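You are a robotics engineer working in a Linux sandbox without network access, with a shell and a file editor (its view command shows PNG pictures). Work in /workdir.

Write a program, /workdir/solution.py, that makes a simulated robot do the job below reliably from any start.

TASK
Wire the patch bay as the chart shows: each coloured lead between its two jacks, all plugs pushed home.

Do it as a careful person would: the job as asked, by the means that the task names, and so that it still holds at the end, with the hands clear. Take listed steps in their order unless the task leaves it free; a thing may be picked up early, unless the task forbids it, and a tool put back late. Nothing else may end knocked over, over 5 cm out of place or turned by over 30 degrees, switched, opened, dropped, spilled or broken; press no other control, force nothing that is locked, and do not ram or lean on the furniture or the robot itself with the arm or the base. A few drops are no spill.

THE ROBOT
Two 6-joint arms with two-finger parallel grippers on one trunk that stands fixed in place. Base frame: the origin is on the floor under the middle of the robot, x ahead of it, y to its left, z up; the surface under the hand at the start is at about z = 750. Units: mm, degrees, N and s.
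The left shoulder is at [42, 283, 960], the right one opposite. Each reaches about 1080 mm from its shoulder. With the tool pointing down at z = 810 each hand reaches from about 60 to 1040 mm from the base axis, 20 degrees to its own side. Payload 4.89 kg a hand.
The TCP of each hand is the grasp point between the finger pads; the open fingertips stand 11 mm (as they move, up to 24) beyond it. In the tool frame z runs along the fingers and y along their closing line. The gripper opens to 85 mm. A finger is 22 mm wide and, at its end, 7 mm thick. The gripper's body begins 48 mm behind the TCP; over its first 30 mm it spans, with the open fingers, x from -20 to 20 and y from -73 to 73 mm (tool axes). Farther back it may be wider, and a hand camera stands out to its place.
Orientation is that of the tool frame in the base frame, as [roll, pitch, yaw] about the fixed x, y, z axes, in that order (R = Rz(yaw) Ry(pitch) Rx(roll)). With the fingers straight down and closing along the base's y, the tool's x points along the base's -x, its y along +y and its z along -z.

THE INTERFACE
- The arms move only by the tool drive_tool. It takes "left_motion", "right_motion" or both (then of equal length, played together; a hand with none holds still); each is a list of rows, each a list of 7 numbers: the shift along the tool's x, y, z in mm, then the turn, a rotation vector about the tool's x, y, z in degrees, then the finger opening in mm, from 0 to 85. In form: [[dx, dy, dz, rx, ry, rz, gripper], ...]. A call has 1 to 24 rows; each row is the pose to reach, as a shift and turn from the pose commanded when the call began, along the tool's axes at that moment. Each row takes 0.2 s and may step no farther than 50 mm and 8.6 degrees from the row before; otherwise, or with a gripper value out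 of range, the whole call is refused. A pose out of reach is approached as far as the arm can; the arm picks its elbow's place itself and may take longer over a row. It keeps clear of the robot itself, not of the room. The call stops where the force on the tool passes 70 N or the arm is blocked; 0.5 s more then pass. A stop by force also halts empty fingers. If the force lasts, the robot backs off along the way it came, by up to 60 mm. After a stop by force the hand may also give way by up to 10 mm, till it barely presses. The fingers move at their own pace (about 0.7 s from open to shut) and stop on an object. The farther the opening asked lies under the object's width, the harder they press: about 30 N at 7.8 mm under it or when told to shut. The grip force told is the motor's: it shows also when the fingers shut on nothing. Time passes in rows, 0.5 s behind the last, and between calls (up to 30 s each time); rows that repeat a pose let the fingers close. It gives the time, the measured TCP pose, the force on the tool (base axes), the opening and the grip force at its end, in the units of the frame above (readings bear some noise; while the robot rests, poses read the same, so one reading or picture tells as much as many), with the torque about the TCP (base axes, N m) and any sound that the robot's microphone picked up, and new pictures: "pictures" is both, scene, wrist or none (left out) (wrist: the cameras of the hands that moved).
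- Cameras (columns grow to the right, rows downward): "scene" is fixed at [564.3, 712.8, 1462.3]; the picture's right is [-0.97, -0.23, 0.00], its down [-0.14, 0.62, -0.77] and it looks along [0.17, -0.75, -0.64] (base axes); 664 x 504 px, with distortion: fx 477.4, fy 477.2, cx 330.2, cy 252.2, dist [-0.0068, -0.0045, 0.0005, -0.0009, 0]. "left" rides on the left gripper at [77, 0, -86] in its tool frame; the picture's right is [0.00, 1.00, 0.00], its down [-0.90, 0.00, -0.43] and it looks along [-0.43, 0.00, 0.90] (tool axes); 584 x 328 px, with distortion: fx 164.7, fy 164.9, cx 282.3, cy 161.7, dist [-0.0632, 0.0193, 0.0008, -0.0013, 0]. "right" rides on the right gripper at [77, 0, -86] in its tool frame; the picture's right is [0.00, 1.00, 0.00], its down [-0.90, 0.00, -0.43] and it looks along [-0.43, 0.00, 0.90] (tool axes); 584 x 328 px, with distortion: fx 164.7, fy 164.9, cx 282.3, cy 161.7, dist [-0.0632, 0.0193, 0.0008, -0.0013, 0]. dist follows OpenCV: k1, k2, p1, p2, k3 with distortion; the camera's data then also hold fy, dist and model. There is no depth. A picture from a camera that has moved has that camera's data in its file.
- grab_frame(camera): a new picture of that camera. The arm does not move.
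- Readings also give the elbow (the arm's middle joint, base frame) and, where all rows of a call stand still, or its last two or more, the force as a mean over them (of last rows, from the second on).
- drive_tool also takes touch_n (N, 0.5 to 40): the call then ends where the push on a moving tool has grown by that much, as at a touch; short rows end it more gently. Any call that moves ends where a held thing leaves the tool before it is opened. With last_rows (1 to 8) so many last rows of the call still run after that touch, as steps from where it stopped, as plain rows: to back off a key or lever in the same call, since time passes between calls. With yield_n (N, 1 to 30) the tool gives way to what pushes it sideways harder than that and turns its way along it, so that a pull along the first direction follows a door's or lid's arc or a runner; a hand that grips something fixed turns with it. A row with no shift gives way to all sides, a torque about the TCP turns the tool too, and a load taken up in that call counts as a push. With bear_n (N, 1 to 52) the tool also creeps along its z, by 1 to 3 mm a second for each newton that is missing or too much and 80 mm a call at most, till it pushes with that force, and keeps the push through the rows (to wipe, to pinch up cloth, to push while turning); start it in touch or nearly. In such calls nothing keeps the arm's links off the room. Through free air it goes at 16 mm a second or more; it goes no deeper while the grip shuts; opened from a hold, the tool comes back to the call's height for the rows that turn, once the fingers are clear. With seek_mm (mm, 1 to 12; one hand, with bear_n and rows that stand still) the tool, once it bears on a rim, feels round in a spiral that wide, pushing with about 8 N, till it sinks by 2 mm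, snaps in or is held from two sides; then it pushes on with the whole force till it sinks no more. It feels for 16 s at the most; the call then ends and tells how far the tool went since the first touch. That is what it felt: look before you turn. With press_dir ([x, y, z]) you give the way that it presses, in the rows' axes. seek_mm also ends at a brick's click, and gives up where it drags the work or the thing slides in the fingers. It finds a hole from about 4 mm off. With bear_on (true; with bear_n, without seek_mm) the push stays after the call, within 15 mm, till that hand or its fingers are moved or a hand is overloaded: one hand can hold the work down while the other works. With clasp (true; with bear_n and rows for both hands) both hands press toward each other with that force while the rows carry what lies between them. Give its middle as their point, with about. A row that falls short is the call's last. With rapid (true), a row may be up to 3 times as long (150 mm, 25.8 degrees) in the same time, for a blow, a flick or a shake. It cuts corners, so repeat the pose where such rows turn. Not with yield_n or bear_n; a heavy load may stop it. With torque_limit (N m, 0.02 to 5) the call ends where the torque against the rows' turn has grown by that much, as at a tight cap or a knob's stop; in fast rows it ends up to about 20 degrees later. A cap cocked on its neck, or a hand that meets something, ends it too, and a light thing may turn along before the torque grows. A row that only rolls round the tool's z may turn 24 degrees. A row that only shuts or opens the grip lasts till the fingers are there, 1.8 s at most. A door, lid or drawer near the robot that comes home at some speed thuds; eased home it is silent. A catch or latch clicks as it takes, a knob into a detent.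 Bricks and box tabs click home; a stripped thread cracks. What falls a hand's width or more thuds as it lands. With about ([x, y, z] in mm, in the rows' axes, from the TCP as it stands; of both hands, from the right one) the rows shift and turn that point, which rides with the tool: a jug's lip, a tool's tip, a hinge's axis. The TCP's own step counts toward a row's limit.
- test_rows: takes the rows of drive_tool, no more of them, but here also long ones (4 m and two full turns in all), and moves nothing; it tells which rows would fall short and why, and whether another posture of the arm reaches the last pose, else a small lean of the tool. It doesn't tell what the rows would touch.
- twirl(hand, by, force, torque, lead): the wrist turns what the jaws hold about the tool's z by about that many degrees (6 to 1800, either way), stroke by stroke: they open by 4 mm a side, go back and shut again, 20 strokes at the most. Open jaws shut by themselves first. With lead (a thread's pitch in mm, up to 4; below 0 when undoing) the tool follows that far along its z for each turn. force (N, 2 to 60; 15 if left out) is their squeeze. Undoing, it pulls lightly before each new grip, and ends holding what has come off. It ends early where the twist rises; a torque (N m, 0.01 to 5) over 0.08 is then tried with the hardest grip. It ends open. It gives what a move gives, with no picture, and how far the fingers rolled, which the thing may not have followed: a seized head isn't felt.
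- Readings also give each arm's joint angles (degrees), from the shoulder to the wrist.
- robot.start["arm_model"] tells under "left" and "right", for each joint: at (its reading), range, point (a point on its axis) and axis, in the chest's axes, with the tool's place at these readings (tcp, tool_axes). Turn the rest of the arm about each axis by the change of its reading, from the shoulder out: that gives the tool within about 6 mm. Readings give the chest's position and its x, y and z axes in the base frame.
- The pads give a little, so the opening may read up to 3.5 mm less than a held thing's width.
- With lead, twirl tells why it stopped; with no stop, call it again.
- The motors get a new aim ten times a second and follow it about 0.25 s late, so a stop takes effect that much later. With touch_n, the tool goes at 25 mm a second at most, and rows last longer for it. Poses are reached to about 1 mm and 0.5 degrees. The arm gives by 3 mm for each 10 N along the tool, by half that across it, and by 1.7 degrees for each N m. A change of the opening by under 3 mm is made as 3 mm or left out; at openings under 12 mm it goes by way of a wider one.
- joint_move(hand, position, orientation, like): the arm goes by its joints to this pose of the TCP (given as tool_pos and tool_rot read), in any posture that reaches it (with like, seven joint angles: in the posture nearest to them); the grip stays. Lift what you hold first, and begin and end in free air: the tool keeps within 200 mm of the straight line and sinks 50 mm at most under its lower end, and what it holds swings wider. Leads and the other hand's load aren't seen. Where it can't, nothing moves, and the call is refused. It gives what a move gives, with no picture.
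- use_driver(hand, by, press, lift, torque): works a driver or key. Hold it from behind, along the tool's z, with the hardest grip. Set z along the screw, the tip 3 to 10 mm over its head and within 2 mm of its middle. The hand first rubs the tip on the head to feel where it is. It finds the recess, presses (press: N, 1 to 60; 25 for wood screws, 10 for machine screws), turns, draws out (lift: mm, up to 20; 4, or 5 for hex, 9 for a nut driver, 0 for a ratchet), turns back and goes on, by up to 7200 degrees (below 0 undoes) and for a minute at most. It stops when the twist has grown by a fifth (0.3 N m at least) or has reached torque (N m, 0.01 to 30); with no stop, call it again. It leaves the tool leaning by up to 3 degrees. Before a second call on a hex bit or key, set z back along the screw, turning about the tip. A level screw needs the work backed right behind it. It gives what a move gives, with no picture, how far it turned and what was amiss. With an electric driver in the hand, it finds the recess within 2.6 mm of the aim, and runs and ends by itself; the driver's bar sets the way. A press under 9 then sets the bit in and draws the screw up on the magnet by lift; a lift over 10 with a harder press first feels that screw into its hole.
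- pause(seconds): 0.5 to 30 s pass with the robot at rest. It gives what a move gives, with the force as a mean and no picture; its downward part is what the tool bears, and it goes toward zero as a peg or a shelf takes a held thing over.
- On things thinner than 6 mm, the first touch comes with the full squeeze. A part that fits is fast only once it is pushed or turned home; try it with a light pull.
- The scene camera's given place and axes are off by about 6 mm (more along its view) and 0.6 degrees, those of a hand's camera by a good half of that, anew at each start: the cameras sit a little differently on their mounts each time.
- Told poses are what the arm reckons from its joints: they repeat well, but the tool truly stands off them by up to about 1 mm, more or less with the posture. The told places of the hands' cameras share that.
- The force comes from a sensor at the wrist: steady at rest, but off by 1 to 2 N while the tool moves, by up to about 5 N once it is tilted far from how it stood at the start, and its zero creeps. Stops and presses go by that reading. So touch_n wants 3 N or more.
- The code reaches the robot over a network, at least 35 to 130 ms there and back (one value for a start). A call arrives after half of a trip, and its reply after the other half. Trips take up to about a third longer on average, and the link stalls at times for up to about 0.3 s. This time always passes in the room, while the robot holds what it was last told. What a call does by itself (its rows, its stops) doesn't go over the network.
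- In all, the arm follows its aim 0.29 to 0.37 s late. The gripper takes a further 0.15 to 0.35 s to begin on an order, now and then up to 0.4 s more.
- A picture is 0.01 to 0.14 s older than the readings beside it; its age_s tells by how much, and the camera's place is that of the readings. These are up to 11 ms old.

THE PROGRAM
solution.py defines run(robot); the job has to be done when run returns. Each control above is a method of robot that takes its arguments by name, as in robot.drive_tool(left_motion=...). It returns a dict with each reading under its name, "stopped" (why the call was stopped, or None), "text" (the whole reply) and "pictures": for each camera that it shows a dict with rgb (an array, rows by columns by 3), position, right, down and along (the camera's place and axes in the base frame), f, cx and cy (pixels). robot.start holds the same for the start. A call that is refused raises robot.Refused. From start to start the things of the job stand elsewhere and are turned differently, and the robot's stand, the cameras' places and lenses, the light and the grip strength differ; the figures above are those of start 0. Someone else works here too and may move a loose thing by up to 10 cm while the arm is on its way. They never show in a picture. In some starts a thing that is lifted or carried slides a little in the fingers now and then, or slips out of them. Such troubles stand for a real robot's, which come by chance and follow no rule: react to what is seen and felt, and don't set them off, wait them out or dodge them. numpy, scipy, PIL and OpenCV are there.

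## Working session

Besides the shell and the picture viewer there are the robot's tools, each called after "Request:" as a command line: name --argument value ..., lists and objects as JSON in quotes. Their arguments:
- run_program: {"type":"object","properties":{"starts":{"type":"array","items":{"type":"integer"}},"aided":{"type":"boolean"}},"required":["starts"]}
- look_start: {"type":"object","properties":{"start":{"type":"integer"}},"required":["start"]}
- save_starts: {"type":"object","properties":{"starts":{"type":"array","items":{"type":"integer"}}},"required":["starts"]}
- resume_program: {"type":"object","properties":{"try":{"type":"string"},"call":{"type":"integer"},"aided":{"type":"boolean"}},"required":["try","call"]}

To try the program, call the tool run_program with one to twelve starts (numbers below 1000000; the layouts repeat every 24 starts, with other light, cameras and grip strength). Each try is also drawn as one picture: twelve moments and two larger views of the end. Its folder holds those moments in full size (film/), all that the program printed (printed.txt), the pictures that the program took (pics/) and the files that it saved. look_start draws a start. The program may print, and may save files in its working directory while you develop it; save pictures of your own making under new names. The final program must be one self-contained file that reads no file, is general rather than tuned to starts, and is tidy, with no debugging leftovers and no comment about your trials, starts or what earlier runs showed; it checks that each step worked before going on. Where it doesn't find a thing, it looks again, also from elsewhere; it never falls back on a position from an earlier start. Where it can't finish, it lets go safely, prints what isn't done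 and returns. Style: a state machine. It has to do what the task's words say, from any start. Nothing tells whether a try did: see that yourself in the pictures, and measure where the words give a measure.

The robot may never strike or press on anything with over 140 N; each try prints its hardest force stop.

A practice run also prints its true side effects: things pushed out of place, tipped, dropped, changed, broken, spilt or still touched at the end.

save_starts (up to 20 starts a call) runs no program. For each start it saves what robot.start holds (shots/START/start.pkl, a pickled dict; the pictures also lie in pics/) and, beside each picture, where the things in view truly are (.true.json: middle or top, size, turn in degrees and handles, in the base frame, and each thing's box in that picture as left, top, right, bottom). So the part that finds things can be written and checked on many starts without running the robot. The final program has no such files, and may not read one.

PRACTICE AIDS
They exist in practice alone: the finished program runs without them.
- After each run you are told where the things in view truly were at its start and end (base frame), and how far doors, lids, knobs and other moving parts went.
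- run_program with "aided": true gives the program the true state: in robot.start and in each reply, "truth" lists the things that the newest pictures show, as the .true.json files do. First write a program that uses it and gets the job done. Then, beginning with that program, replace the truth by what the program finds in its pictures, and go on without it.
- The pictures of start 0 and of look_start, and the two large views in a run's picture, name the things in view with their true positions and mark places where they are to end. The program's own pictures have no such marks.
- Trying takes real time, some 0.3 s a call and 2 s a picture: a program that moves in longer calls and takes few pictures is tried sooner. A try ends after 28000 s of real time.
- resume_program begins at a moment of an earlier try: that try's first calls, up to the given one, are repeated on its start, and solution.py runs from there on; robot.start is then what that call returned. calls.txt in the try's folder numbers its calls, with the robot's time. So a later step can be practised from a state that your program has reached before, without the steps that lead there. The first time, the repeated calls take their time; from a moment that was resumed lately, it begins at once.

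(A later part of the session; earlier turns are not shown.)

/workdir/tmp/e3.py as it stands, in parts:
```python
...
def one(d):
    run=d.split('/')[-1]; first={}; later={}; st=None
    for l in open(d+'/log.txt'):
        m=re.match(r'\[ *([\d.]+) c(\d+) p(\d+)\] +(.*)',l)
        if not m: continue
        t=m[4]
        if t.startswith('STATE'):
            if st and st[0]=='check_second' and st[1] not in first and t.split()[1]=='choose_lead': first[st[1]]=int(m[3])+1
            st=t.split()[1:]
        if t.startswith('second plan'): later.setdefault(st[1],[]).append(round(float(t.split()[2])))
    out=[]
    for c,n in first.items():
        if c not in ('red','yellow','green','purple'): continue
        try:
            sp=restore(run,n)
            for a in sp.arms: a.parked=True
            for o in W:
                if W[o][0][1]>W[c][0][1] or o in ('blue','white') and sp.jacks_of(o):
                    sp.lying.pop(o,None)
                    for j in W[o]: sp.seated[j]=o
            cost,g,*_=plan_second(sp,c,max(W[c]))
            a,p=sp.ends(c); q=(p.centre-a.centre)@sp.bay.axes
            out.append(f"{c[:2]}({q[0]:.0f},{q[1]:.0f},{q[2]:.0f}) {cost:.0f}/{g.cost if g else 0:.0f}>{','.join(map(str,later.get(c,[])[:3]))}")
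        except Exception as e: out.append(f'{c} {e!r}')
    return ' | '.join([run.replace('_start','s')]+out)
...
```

```bash
cd /workdir; sed -i "s/o in ('blue','white')/o in ('blue',)/; s/('red','yellow','green','purple')/('purple','white')/; s/Pool(6)/Pool(2)/" tmp/e3.py; time ./py tmp/e3.py 018 019 021; cat parts/j_work.py | sed -n 64,220p
```

```text
018s1 | wh(-21,-40,25) 6/2>5 | pu(-32,-26,25) 6/2>7
018s2 | wh(-27,-35,27) 3/0>1 | pu(-39,-20,25) 11/4>13
018s3 | wh(-8,-43,26) 3/0>4 | pu(-29,-31,24) 14/8>7
018s4 | wh(-12,-41,25) 3/0>2 | pu(-31,-33,26) 10/6>6
018s5 | wh(-23,-36,23) 3/0>1 | pu(-48,-13,25) 10/4>6
018s7 | wh(-33,-31,25) 6/3>4 | pu(-32,-31,25) 5/0>3
018s8 | wh(-38,-27,26) 8/4>6 | pu(-24,-37,25) 5/0>3
018s12 | wh(-30,-33,24) 36/25>37,10 | pu(-26,-36,25) 5/0>3
018s19 | wh(-20,-38,25) 6/2>2 | pu(-16,-42,26) 11/7>8
018s20 | wh(-16,-42,24) 3/0>1 | pu(-28,-33,26) 9/4>6
018s22 | wh(-14,-41,25) 4/0>2 | pu(-41,-19,27) 20/12>16
018s23 | wh(-32,-31,24) 6/2>4 | pu(-28,-32,24) 5/0>3
019s24 | wh(-21,-41,26) 11/6>4 | pu(-27,-33,24) 6/2>5
019s30 | wh(-23,-38,24) 7/4>2 | pu(-39,-19,26) 8/3>6
019s33 | wh(-23,-37,26) 4/1>4 | pu(-35,-24,26) 7/2>5
019s34 | wh(-31,-34,25) 6/3>3 | pu(-29,-33,25) 5/1>3
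019s35 | wh(-39,-24,27) 18/10>11 | pu(-27,-36,24) 4/0>2
019s37 | pu(-41,-13,26) 5/0>
019s38 | wh(-32,-30,24) 5/1>4 | pu(-24,-36,24) 5/0>4
019s39 | wh(-17,-45,27) 3/0>1 | pu(-38,-21,25) 26/16>21
019s40 | wh(-32,-29,24) 5/1>2 | pu(-24,-36,25) 5/1>2
019s41 | wh(-33,-36,27) 17/12>11 | pu(-29,-28,24) 9/5>3
019s42 | wh(-15,-41,25) 3/0>1 | pu(-37,-22,27) 22/13>21
019s45 | wh(-30,-33,26) 3/0>1 | pu(-34,-25,27) 5/0>3
021s35 | wh(-19,-39,24) 3/0>1 | pu(-18,-39,24) 9/5>2
021s39 | wh(-19,-45,27) 3/0>1 | pu(-24,-37,25) 10/6>10
021s41 | wh(-34,-35,27) 9/5>31 | pu(-12,-40,24) 11/6>9
021s45 | wh(-21,-40,24) 3/0>2 | pu(-19,-37,25) 7/2>4
021s48 | wh(-20,-42,25) 6/2>2 | pu(-16,-39,24) 10/5>4
021s49 | wh(-7,-45,25) 3/0>1 | pu(-27,-34,25) 11/7>11
021s50 | wh(-13,-42,25) 3/0>1 | pu(-28,-37,27) 6/1>4
021s51
021s52 | wh(-14,-40,25) 3/0>1 | pu(-13,-41,26) 16/11>14
021s53 | wh(-15,-41,24) 3/0> | pu(-16,-39,23) 10/5>9,1000,1000
021s54 | wh(-14,-44,25) 3/0>52 | pu(-23,-37,25) 6/2>18
021s55 | wh(-15,-41,25) 3/0> | pu(-21,-38,24) 7/3>23,1000,1000
        cost, p, R, arm = min(plans, key=lambda plan: plan[0] + 1.5 * plan[3].parked)
        note("   look_at", arm.name, [round(plan[0], 1) for plan in plans], p.round())  #D
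        if cost >= BLOCKED:
            raise Setback("there is no place to look from")
        self.go(arm, p, R)
        arm.grip(OPEN)
        return self.look(arm)

    def sweep(self):
        """Views of the whole table: from the scene camera, then from the hands, one stretch after the other."""
        table = self.space.table
        yield self.overview()
        yield self.look()
        for side in np.linspace(table.left - 170, table.right + 170, 5):
            for depth in (table.front + 130, table.front + 400):
                patch = plane_grid(table.point(depth, side), table.axes, (110, 140), 70.0).reshape(-1, 3)
                with contextlib.suppress(Setback):
                    yield self.look_at(patch, Outlook((300.0, 380.0, 460.0), (40.0, 55.0, 70.0)))

    def find_fixtures(self, view):
        """Takes the chart and the bay from a wide view; tells whether the bay is new or has been moved."""
        space, table = self.space, self.space.table
        middle, square = (table.left + table.right) / 2, bearing(table.axes[:, 0]) - 90.0
        chart, strength = search_chart(view, table.point(table.front + 400, middle), 360, square + np.arange(-44.0, 45.0, 2.0))
        note("   fixtures: chart", chart.foot.round(), round(chart.yaw, 1), round(strength, 3))  #D
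        if strength > 0.5:
            space.chart = chart
        bay, strength = search_bay([view], table.point(table.front + 280, middle), 320, square + np.arange(-44.0, 45.0), space.seated)
        before = search_bay([view], space.bay.centre, 4.0, [space.bay.yaw], space.seated)[1] if space.bay else 0.0
        note("   fixtures: bay", bay.centre.round(), round(bay.yaw, 1), round(strength, 3), round(before, 3))  #D
        moved = strength > max(0.025, 1.08 * before) and (space.bay is None or np.abs(bay.jacks() - space.bay.jacks()).max() > 6.0)
        if moved:
            space.bay = bay
        space.mark(view, next((arm for arm in self.arms if arm.camera is view.camera), None))
        return moved

    def view_bay(self, count, arms=None):
        views = []
        for _ in range(count):
            views.append(self.look_at(self.space.bay.jacks(), Outlook((170.0, 210.0, 260.0, 320.0), (52.0, 66.0, 80.0)), views, arms))
        return views

    def locate_bay(self, views, shifts=(0.0,)):
        """Finds the bay near its place in a hand's views, and which of the shifts of the camera along its view fits best."""
        space, camera, matches = self.space, views[0].camera, []
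        for mount in camera.mount + np.outer(shifts, np.eye(6)[2]):
            camera.mount = mount
            matches.append((*search_bay(views, space.bay.centre, 56.0, space.bay.yaw + np.arange(-4.0, 4.1, 0.5), space.seated, 1.0, 4.0), mount))
        bay, strength, camera.mount = max(matches, key=lambda match: match[1])
        note("   locate", (bay.centre - space.bay.centre).round(1), round(bay.yaw - space.bay.yaw, 1), camera.mount[2].round(1), round(strength, 3))  #D
        if strength < 0.03:
            raise Setback("the bay is not where it seemed to be")
        space.bay = bay

    def calibrate(self, arm):
        """Learns from views of the jacks how this arm's camera sits."""
        space, views = self.space, self.view_bay(5, [arm])
        arm.camera.mount = np.zeros(6)
        self.locate_bay(views, (0.0, -6.0, 6.0, -12.0, 12.0))
        for least in (16, 30, 45):
            sightings = [sighting for view in views for sighting in sight_jacks(view, space.bay, 7.0, space.seated)]
            if len(sightings) < least:
                raise Setback("too few jacks show")
            space.bay = fit_bay(sightings, space.bay, arm.camera)
            note("   calibrate", arm.name, len(sightings), space.bay.centre.round(1), round(space.bay.yaw, 2), arm.camera.mount.round(2))  #D

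    def align_scene(self, view):
        """Corrects the scene camera's place by where its view shows the bay."""
        bay = self.space.bay
        seen, strength = search_bay([view], bay.centre, 24.0, [bay.yaw], self.space.seated, 1.0)
        if strength > 0.02:
            self.scene.mount[:3] += view.told_axes.T @ (bay.centre - seen.centre)
        note("   align", (bay.centre - seen.centre).round(1), round(strength, 3))  #D

    def track_bay(self, views):
        """Follows the bay, which is not fixed, by the jacks that the views show."""
        space = self.space
        sightings = [s for view in views for s in sight_jacks(view, space.bay, 6.0, space.seated)]
        if len(sightings) > 1:
            bay = fit_bay(sightings, space.bay)
            note("   bay", len(sightings), (bay.centre - space.bay.centre).round(1), round(bay.yaw - space.bay.yaw, 2))  #D
            space.bay = bay

    def sense_standing(self, views, sure):
        """Follows the leads on the bay. A loose plug that no longer shows at its place is doubted, unless it is sure."""
        space, close = self.space, len(views) > 2
        for colour, plug in space.loose.items():
            if plug.score and colour not in sure:
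                seen = refine_plug(views, colour, plug) if close else plug
                if close and seen.score > 0.5 and angle_between(seen.axis, plug.axis) < 25.0:
                    plug = seen
                missing = absence(views, colour, plug, 3.0 if close else 8.0)
                if close or missing > 0.15: note("   standing", colour, round(seen.score, 2), (seen.centre - space.loose[colour].centre).round(1), "absence", round(missing, 2), against(plug, views[-1], colour))  #D
                space.loose[colour] = Plug(plug.centre, plug.axis, plug.score * (missing < 0.2))
        for colour in set(space.seated.values()) if close else ():
            space.sags[colour] = space.sags.get(colour, Sag()).refit(views, colour, arch(*space.ends(colour)))

    def sense_fallen(self, colour):
        """Looks for the plugs of a lead that has fallen on the bay; gives the views taken."""
        space, views = self.space, self.view_bay(4)
        spots = plane_grid(space.bay.centre, space.bay.axes, BAY_HALF + 30.0, 4.5).reshape(-1, 1, 3) + UP * np.arange(-20.0, 60.0, 4.5)[:, None]
        plugs = find_plugs(views, colour, spots[space.bay.box().distance(spots) > 4.0], False)
        plugs = [plug for plug in plugs if plug.score > 0.55 and space.bay.sunk(plug.at(TIP)) < 6.0]
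        space.lying.pop(colour, None)
        if plugs:
            space.lying[colour] = Lead(NO_BEADS, plugs[:2])
        show(views, space)  #D
        return views

    def judge_seated(self):
        """How clearly each seated plug shows at its full depth, from 0 to 1."""
        space, scores = self.space, {}
        shifts = np.mgrid[-3:3.1:1.5, -3:3.1:1.5, -1.5:3.1:1.5].reshape(3, -1).T
        for _, jacks in itertools.groupby(sorted(space.seated, key=lambda jack: jack[1]), key=lambda jack: jack[1] // 3):
            plugs, views = {jack: seated_plug(space.bay, jack) for jack in jacks}, []
            for _ in range(4):
                views.append(self.look_at(np.array([plug.centre for plug in plugs.values()]),
                                          Outlook((140.0, 170.0, 210.0, 260.0), (36.0, 46.0, 56.0), 55.0, 27.0), views))
            for jack, plug in plugs.items():
                fits = [plug_scores([view], space.seated[jack], plug.centre + shifts, np.tile(plug.axis, (len(shifts), 1))) for view in views]
                scores[jack] = np.sort(fits, axis=0)[1:].mean(0).max()
        note("   judged", {jack: round(score, 2) for jack, score in scores.items()})  #D
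        return scores

    def sense_leads(self, views, colours, centre=None):
        """Updates the leads that lie on the table: all over it, or closely and with their plugs round a centre."""
        space, table = self.space, self.space.table
        close = centre is not None
        step = 1.5 if close else 3.0
        floor = (plane_grid(flat(centre) + UP * LYING_Z, table.axes, (240, 240), step) if close else
                 plane_grid(table.point(table.front + 290, (table.left + table.right) / 2, BARREL_R), table.axes,
                            (350, (table.left - table.right) / 2), step))
        outside = (table.margin(floor) < -15) | (floor @ table.axes[:, 0] > table.front + 630) | (space.bay.box().distance(floor) < 1)
        floor[outside] = np.nan
        for colour in sorted(colours, key=lambda c: c == "white"):
            cord = trace_lead(views, colour, table, floor, step)
            if colour == "white":
                for plug in (plug for other, lead in space.lying.items() if other != colour for plug in lead.plugs):
                    cord = cord[plug.distance(cord[:, :3]) > 6.0]
            plugs = lying_plugs(views, colour, cord) if close else []
            known = space.lying.pop(colour, None)
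            if known:
                shown = np.sum([view.sample(known.beads[:, :3], view.layer(colour, True))[:, 1] > 0.9 for view in views], axis=0)
                within = np.abs((known.beads[:, :3] - centre) @ table.axes).max(1) < 236 if close else True
                unseen = known.beads[~(within & (shown > 0))]
                if len(unseen) and len(cord):
                    gaps = cKDTree(cord[:, :2]).query(unseen[:, :2])[0]
                    if gaps.min() < 60:
                        unseen = unseen[gaps > 12]
                    elif len(cord) > 0.6 * len(unseen) and (plugs or not close):
                        unseen = NO_BEADS
                    else:
                        cord, plugs = NO_BEADS, []
                cord = np.concatenate([cord, unseen])
            if len(cord) > 5:
                space.lying[colour] = Lead(cord, plugs)
        show(views, space)  #D
real	0m30.995s
user	0m57.193s
sys	0m3.270s
```

```bash
cd /workdir; mkdir -p bak/r021; cp parts/* bak/r021/; grep -n "HANG_GAP\|HANG_DROP" parts/*.py | cut -c1-150; sed -n '/^def stands/,/^def hanging_plug/p' parts/e_leads.py; sed -n '/^def hanging_plug/,$p' parts/e_leads.py; cat tmp/x_abort.py
```

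```text
parts/e_leads.py:6:HANG_GAP, HANG_DROP = 45.0, 56.0
parts/e_leads.py:215:    centres = held.centre + heading(way[:, 0]) * (HANG_GAP + gap) - UP * (HANG_DROP + drop)
parts/h_plan.py:286:        spots = bay.jack(jack) + HANG_GAP * heading(LEANS)
parts/k_job.py:245:        cost, self.lean = self.options.best(arm, grasp.slant, grasp.side, held.centre[2] - loose.centre[2] if loose else HANG_DROP)
parts/k_job.py:249:        above = bay.jack(self.jack) + (0.0 if loose else HANG_GAP * heading(self.lean + grasp.side + 15.0))
parts/k_job.py:269:            space.loose[colour] = Plug(space.bay.jack(self.jack) + HANG_GAP * heading(self.lean + self.grasp.side) + TIP * UP, -UP,
def stands(plug, bay):
    """Whether a plug stands on its tip on the panel, or in a jack's mouth."""
    return angle_between(plug.axis, -UP) < 50.0 and bay.box().distance(plug.at(TIP)) < 10.0


def absence(views, colour, plug, slack):
    """How clearly the views show that a plug is not within the slack of its place, from 0 to 1."""
    shifts = slack * np.mgrid[-1:1.1:0.25, -1:1.1:0.25, -0.5:0.6:0.5].reshape(3, -1).T
    barrels = plug.at(np.array([-12.0, -4.0, 4.0, 12.0])) + shifts[:, None]
    own, known = np.moveaxis([view.sample(barrels, view.layer(colour)) for view in views], -1, 0)
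    return ((1 - own) * known).mean((0, 2)).min()


def standing_plugs(views, colour, bay, anchor):
    """Plugs that stand on their tips on the panel near a seated one, and lean more or less toward it."""
    ways = sphere(300)[240:]
    spots = plane_grid(flat(anchor.centre), bay.axes, (100.0, 100.0), 4.0).reshape(-1, 3)
    spots = spots[np.linalg.norm(flat(spots - anchor.centre), axis=1) > 16.0]
    spots, axes = np.repeat(spots, len(ways), axis=0), np.tile(-ways, (len(spots), 1))
    centres = spots + UP * (PANEL_Z - 1.0 - TIP * axes[:, 2:])
    likely = (bay.box().distance(centres + TIP * axes) < 2.0) & (dot(flat(axes), unit(flat(spots - anchor.centre))) > -0.15)
    centres, axes = centres[likely], axes[likely]
    likely = np.mean([view.sample(centres, view.layer(colour)) @ [1.0, -1.0] for view in views], axis=0) > -0.45
    centres, axes = centres[likely], axes[likely]
    if len(centres) == 0:
        return []
    scores = plug_scores(views, colour, centres, axes, 3.0)
    guesses = spread_out(np.c_[centres, 25.0 * axes], scores, 9.0, 5)
    plugs = [refine_plug(views, colour, Plug(centres[k], axes[k]), bay=bay) for k in guesses if scores[k] > 0.15]
    return [plug for plug in plugs if stands(plug, bay) and plug.score > 0.35]


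def loose_plugs(views, colour, bay, anchor):
    """Plugs near a seated one, those that stand on the panel first; others count only if they show very clearly."""
    plugs = standing_plugs(views, colour, bay, anchor)
    if max((plug.score for plug in plugs), default=0.0) < 0.65:
        spots = anchor.centre + np.mgrid[-150:151:4.5, -150:151:4.5, -62:60:4.5].reshape(3, -1).T
        spots = spots[(anchor.distance(spots) > 12.0) & (bay.box().distance(spots) > 4.0)]
        plugs += [plug for plug in find_plugs(views, colour, spots, False) if plug.score > 0.55 and bay.sunk(plug.at(TIP)) < 6.0]
    plugs = sorted((plug for plug in plugs if anchor.distance(plug.centre) > 11.0), key=lambda plug: -plug.score - 0.08 * stands(plug, bay))
    note("   second", [((p.centre - anchor.centre) @ bay.axes).round().tolist() + [round(p.score, 2), (p.axis @ bay.axes)[:2].round(2).tolist()] for p in plugs[:3]])  #D
    return plugs


def trace_lead(views, colour, table, floor, step):
    """Beads along the lead that shows over a grid just above the table (NaN where none can lie)."""
    heights, usable = np.arange(TABLE_Z + CORD_R, TABLE_Z + 42.0, 1.5), np.isfinite(floor[..., 0])
    middle, found = floor[usable].mean(0), NO_BEADS
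    for view in sorted(views, key=lambda v: angle_between(v.pose()[0] - middle, UP)):
        eye, fit = view.pose()[0], np.zeros(usable.shape)
        fit[usable] = view.sample(floor[usable], view.layer(colour, True)).prod(-1)
        filled = ndimage.binary_opening(fit > 0.3, np.ones((2, 2))) if step < 3 else fit > 0.3
        radius = (ndimage.distance_transform_edt(filled) - 0.5) * step
        if radius.max() > 24.0:
            filled &= ndimage.distance_transform_edt(radius <= 24.0) * step > 45.0
        merit = radius + 6.0 * ndimage.gaussian_filter(fit, 2.5 / step)
        ridge = filled & (merit > ndimage.maximum_filter(merit, 3) - 1.2)
        if not ridge.any():
            continue
        chosen = spread_out(floor[ridge], merit[ridge], np.maximum(radius[ridge] + 1.5, 6.5), 200)
        spots, radii = floor[ridge][chosen], np.clip(radius[ridge][chosen] - 1.0, CORD_R, BARREL_R)
        rays = eye + (spots - eye)[:, None] * ((heights - eye[2]) / (middle[2] - eye[2]))[:, None]
        agreement, known = np.zeros((2,) + rays.shape[:2])
        for other in views:
            if other is not view:
                layer = other.layer(colour, True)
                own, shown = np.moveaxis(other.sample(rays, cv2.GaussianBlur(layer, (0, 0), 0.8)), -1, 0)
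                agreement, known = agreement + own * shown, known + shown
        agreement = (agreement + 0.25 * 0.3) / (known + 0.25)
        neighbours = np.exp(-0.5 * (np.linalg.norm(spots[:, None] - spots, axis=-1) / 9.0) ** 2)
        smooth = neighbours @ agreement / neighbours.sum(1, keepdims=True) - 0.003 * np.abs(heights - LYING_Z)
        best = np.arange(len(spots)), np.argmax(smooth, axis=1)
        new = beads(rays[best], radii)
        explained = segment_distance(found[:, None, :3], rays[:, 0], rays[:, -1]) < found[:, 3:] + 4.0
        found = np.concatenate([found, new[(agreement[best] > 0.2) & ~explained.any(0)]])
    inner = table.margin(found[:, :3]) > 14.0
    if not inner.any():
        return NO_BEADS
    found = found[cKDTree(found[inner, :3]).query(found[:, :3])[0] < 25.0]
    gaps = np.linalg.norm(found[:, None, :3] - found[:, :3], axis=-1)
    labels = csgraph.connected_components(gaps < 20.0)[1]
    sizes = np.bincount(labels, found[:, 3] / CORD_R * (table.margin(found[:, :3]) > 14.0))
    near = gaps[labels == np.argmax(sizes)].min(0) < 55.0
    return found[np.isin(labels, labels[near]) & (sizes[labels] > 6.5)]


def lying_plugs(views, colour, trace):
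    """The plugs of a traced lead, as far as they can be made out."""
    stout = flat(trace[trace[:, 3] > 3.5, :3]) + UP * LYING_Z
    if len(stout) == 0:
        return []
    spots = (stout[:, None] + plane_grid(np.zeros(3), np.eye(3), (3, 3), 3.0).reshape(-1, 3)).reshape(-1, 3)
    plugs = [settle_plug(views, colour, plug) for plug in find_plugs(views, colour, spots, True)[:2]]
    return [plug for plug in plugs if plug.score > 0.5]


class Lead:
    """A lead on the table: beads along its cord, and its plugs as far as they were made out."""

    def __init__(self, cord, plugs=()):
        self.plugs = list(plugs)
        for plug in self.plugs:
            cord = cord[plug.distance(cord[:, :3]) > BARREL_R + 4]
        self.cord = cord
        self.beads = np.concatenate([cord] + [plug.beads() for plug in self.plugs])
        self.middle = self.beads[:, :3].mean(0)

    def rest(self, plug):
        """The way from one plug to the rest of the lead."""
        others = [other.centre for other in self.plugs if other is not plug]
        return (others[0] if others else self.middle) - plug.centre
def hanging_plug(view, colour, held):
    """The second plug of a lead that hangs from an upright one, or None if it does not show."""
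    way, gap, drop, tilt = (grid.reshape(-1, 1) for grid in np.mgrid[0:360:4.0, -15:16:3.0, -18:100:6.0, -0.2:0.3:0.2])
    gap = gap + 22.0 * ramp(drop, 10.0, 50.0)
    centres = held.centre + heading(way[:, 0]) * (HANG_GAP + gap) - UP * (HANG_DROP + drop)
    axes = unit(-UP - tilt * heading(way[:, 0]))
    scores = plug_scores([view], colour, centres, axes, 3.0)
    best = np.argmax(scores - 0.03 * np.hypot(gap[:, 0] / 10.0, drop[:, 0] / 25.0))
    note("   hanging", (centres[best] - held.centre).round(), tilt[best].round(1), round(scores[best], 2), against(Plug(centres[best], axes[best]), view, colour))  #D
    return Plug(centres[best], axes[best], scores[best]) if scores[best] > 0.5 else None


def stands(plug, bay):
    """Whether a plug stands on its tip on the panel, or in a jack's mouth."""
    return angle_between(plug.axis, -UP) < 50.0 and bay.box().distance(plug.at(TIP)) < 10.0


def absence(views, colour, plug, slack):
    """How clearly the views show that a plug is not within the slack of its place, from 0 to 1."""
    shifts = slack * np.mgrid[-1:1.1:0.25, -1:1.1:0.25, -0.5:0.6:0.5].reshape(3, -1).T
    barrels = plug.at(np.array([-12.0, -4.0, 4.0, 12.0])) + shifts[:, None]
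    own, known = np.moveaxis([view.sample(barrels, view.layer(colour)) for view in views], -1, 0)
    return ((1 - own) * known).mean((0, 2)).min()


def standing_plugs(views, colour, bay, anchor):
    """Plugs that stand on their tips on the panel near a seated one, and lean more or less toward it."""
    ways = sphere(300)[240:]
    spots = plane_grid(flat(anchor.centre), bay.axes, (100.0, 100.0), 4.0).reshape(-1, 3)
    spots = spots[np.linalg.norm(flat(spots - anchor.centre), axis=1) > 16.0]
    spots, axes = np.repeat(spots, len(ways), axis=0), np.tile(-ways, (len(spots), 1))
    centres = spots + UP * (PANEL_Z - 1.0 - TIP * axes[:, 2:])
    likely = (bay.box().distance(centres + TIP * axes) < 2.0) & (dot(flat(axes), unit(flat(spots - anchor.centre))) > -0.15)
    centres, axes = centres[likely], axes[likely]
    likely = np.mean([view.sample(centres, view.layer(colour)) @ [1.0, -1.0] for view in views], axis=0) > -0.45
    centres, axes = centres[likely], axes[likely]
    if len(centres) == 0:
        return []
    scores = plug_scores(views, colour, centres, axes, 3.0)
    guesses = spread_out(np.c_[centres, 25.0 * axes], scores, 9.0, 5)
    plugs = [refine_plug(views, colour, Plug(centres[k], axes[k]), bay=bay) for k in guesses if scores[k] > 0.15]
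    return [plug for plug in plugs if stands(plug, bay) and plug.score > 0.35]


def loose_plugs(views, colour, bay, anchor):
    """Plugs near a seated one, those that stand on the panel first; others count only if they show very clearly."""
    plugs = standing_plugs(views, colour, bay, anchor)
    if max((plug.score for plug in plugs), default=0.0) < 0.65:
        spots = anchor.centre + np.mgrid[-150:151:4.5, -150:151:4.5, -62:60:4.5].reshape(3, -1).T
        spots = spots[(anchor.distance(spots) > 12.0) & (bay.box().distance(spots) > 4.0)]
        plugs += [plug for plug in find_plugs(views, colour, spots, False) if plug.score > 0.55 and bay.sunk(plug.at(TIP)) < 6.0]
    plugs = sorted((plug for plug in plugs if anchor.distance(plug.centre) > 11.0), key=lambda plug: -plug.score - 0.08 * stands(plug, bay))
    note("   second", [((p.centre - anchor.centre) @ bay.axes).round().tolist() + [round(p.score, 2), (p.axis @ bay.axes)[:2].round(2).tolist()] for p in plugs[:3]])  #D
    return plugs


def trace_lead(views, colour, table, floor, step):
    """Beads along the lead that shows over a grid just above the table (NaN where none can lie)."""
    heights, usable = np.arange(TABLE_Z + CORD_R, TABLE_Z + 42.0, 1.5), np.isfinite(floor[..., 0])
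    middle, found = floor[usable].mean(0), NO_BEADS
    for view in sorted(views, key=lambda v: angle_between(v.pose()[0] - middle, UP)):
        eye, fit = view.pose()[0], np.zeros(usable.shape)
        fit[usable] = view.sample(floor[usable], view.layer(colour, True)).prod(-1)
        filled = ndimage.binary_opening(fit > 0.3, np.ones((2, 2))) if step < 3 else fit > 0.3
        radius = (ndimage.distance_transform_edt(filled) - 0.5) * step
        if radius.max() > 24.0:
            filled &= ndimage.distance_transform_edt(radius <= 24.0) * step > 45.0
        merit = radius + 6.0 * ndimage.gaussian_filter(fit, 2.5 / step)
        ridge = filled & (merit > ndimage.maximum_filter(merit, 3) - 1.2)
        if not ridge.any():
            continue
        chosen = spread_out(floor[ridge], merit[ridge], np.maximum(radius[ridge] + 1.5, 6.5), 200)
        spots, radii = floor[ridge][chosen], np.clip(radius[ridge][chosen] - 1.0, CORD_R, BARREL_R)
        rays = eye + (spots - eye)[:, None] * ((heights - eye[2]) / (middle[2] - eye[2]))[:, None]
        agreement, known = np.zeros((2,) + rays.shape[:2])
        for other in views:
            if other is not view:
                layer = other.layer(colour, True)
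                own, shown = np.moveaxis(other.sample(rays, cv2.GaussianBlur(layer, (0, 0), 0.8)), -1, 0)
                agreement, known = agreement + own * shown, known + shown
        agreement = (agreement + 0.25 * 0.3) / (known + 0.25)
        neighbours = np.exp(-0.5 * (np.linalg.norm(spots[:, None] - spots, axis=-1) / 9.0) ** 2)
        smooth = neighbours @ agreement / neighbours.sum(1, keepdims=True) - 0.003 * np.abs(heights - LYING_Z)
        best = np.arange(len(spots)), np.argmax(smooth, axis=1)
        new = beads(rays[best], radii)
        explained = segment_distance(found[:, None, :3], rays[:, 0], rays[:, -1]) < found[:, 3:] + 4.0
        found = np.concatenate([found, new[(agreement[best] > 0.2) & ~explained.any(0)]])
    inner = table.margin(found[:, :3]) > 14.0
    if not inner.any():
        return NO_BEADS
    found = found[cKDTree(found[inner, :3]).query(found[:, :3])[0] < 25.0]
    gaps = np.linalg.norm(found[:, None, :3] - found[:, :3], axis=-1)
    labels = csgraph.connected_components(gaps < 20.0)[1]
    sizes = np.bincount(labels, found[:, 3] / CORD_R * (table.margin(found[:, :3]) > 14.0))
    near = gaps[labels == np.argmax(sizes)].min(0) < 55.0
    return found[np.isin(labels, labels[near]) & (sizes[labels] > 6.5)]


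def lying_plugs(views, colour, trace):
    """The plugs of a traced lead, as far as they can be made out."""
    stout = flat(trace[trace[:, 3] > 3.5, :3]) + UP * LYING_Z
    if len(stout) == 0:
        return []
    spots = (stout[:, None] + plane_grid(np.zeros(3), np.eye(3), (3, 3), 3.0).reshape(-1, 3)).reshape(-1, 3)
    plugs = [settle_plug(views, colour, plug) for plug in find_plugs(views, colour, spots, True)[:2]]
    return [plug for plug in plugs if plug.score > 0.5]


class Lead:
    """A lead on the table: beads along its cord, and its plugs as far as they were made out."""

    def __init__(self, cord, plugs=()):
        self.plugs = list(plugs)
        for plug in self.plugs:
            cord = cord[plug.distance(cord[:, :3]) > BARREL_R + 4]
        self.cord = cord
        self.beads = np.concatenate([cord] + [plug.beads() for plug in self.plugs])
        self.middle = self.beads[:, :3].mean(0)

    def rest(self, plug):
        """The way from one plug to the rest of the lead."""
        others = [other.centre for other in self.plugs if other is not plug]
        return (others[0] if others else self.middle) - plug.centre
_MAXSET = 9
_RESUME = None
class _P(_pk.Pickler):
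    def persistent_id(self, o):
        if o is _D["robot"]: return "robot"
        if isinstance(o, type) and globals().get(o.__name__) is o and o.__module__ == Job.__module__: return o.__name__
        if isinstance(o, type) and o.__name__ == "Job": return "Job"
class _U(_pk.Unpickler):
    def persistent_load(self, k): return _D["robot"] if k == "robot" else globals()[k]
class Job(Job):
    def recover(self):
        if sum(self.setbacks.values()) >= _MAXSET + _D.get("set0", 0):
            note("ABORT"); self.work.look(); [self.work.look(a) for a in self.arms]
            return None
        return super().recover()
    def choose_lead(self):
        self.views = []
        for a in self.arms: a.reply = None
        try:
            with open(f"d/state_{_D['calls']}.pkl", "wb") as f: _P(f).dump((self, _D["n"]))
        except Exception as e: note("no snapshot", e)
        return super().choose_lead()
def run(robot):
    _D["robot"] = robot
    watch(robot)
    try:
        if _RESUME and robot.start.get("time_s", 0) > 1:
            job, _D["n"] = _U(open(f"/workdir/runs/{_RESUME[0]}/d/state_{_RESUME[1]}.pkl", "rb")).load(); _D["calls"] = _RESUME[1]
            _D["set0"] = sum(job.setbacks.values())
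            job.survey = job.choose_lead
            for k, v in vars(_D.get("fresh", object)).items():
                if not k.startswith("_") and not hasattr(job, k): setattr(job, k, v)
        else:
            job = Job(robot)
        job.run()
    except Exception:
        note("CRASH", _tb.format_exc()); print(_tb.format_exc()[-400:])
    note("END real", round(_tm.time() - _D["t0"]))
```

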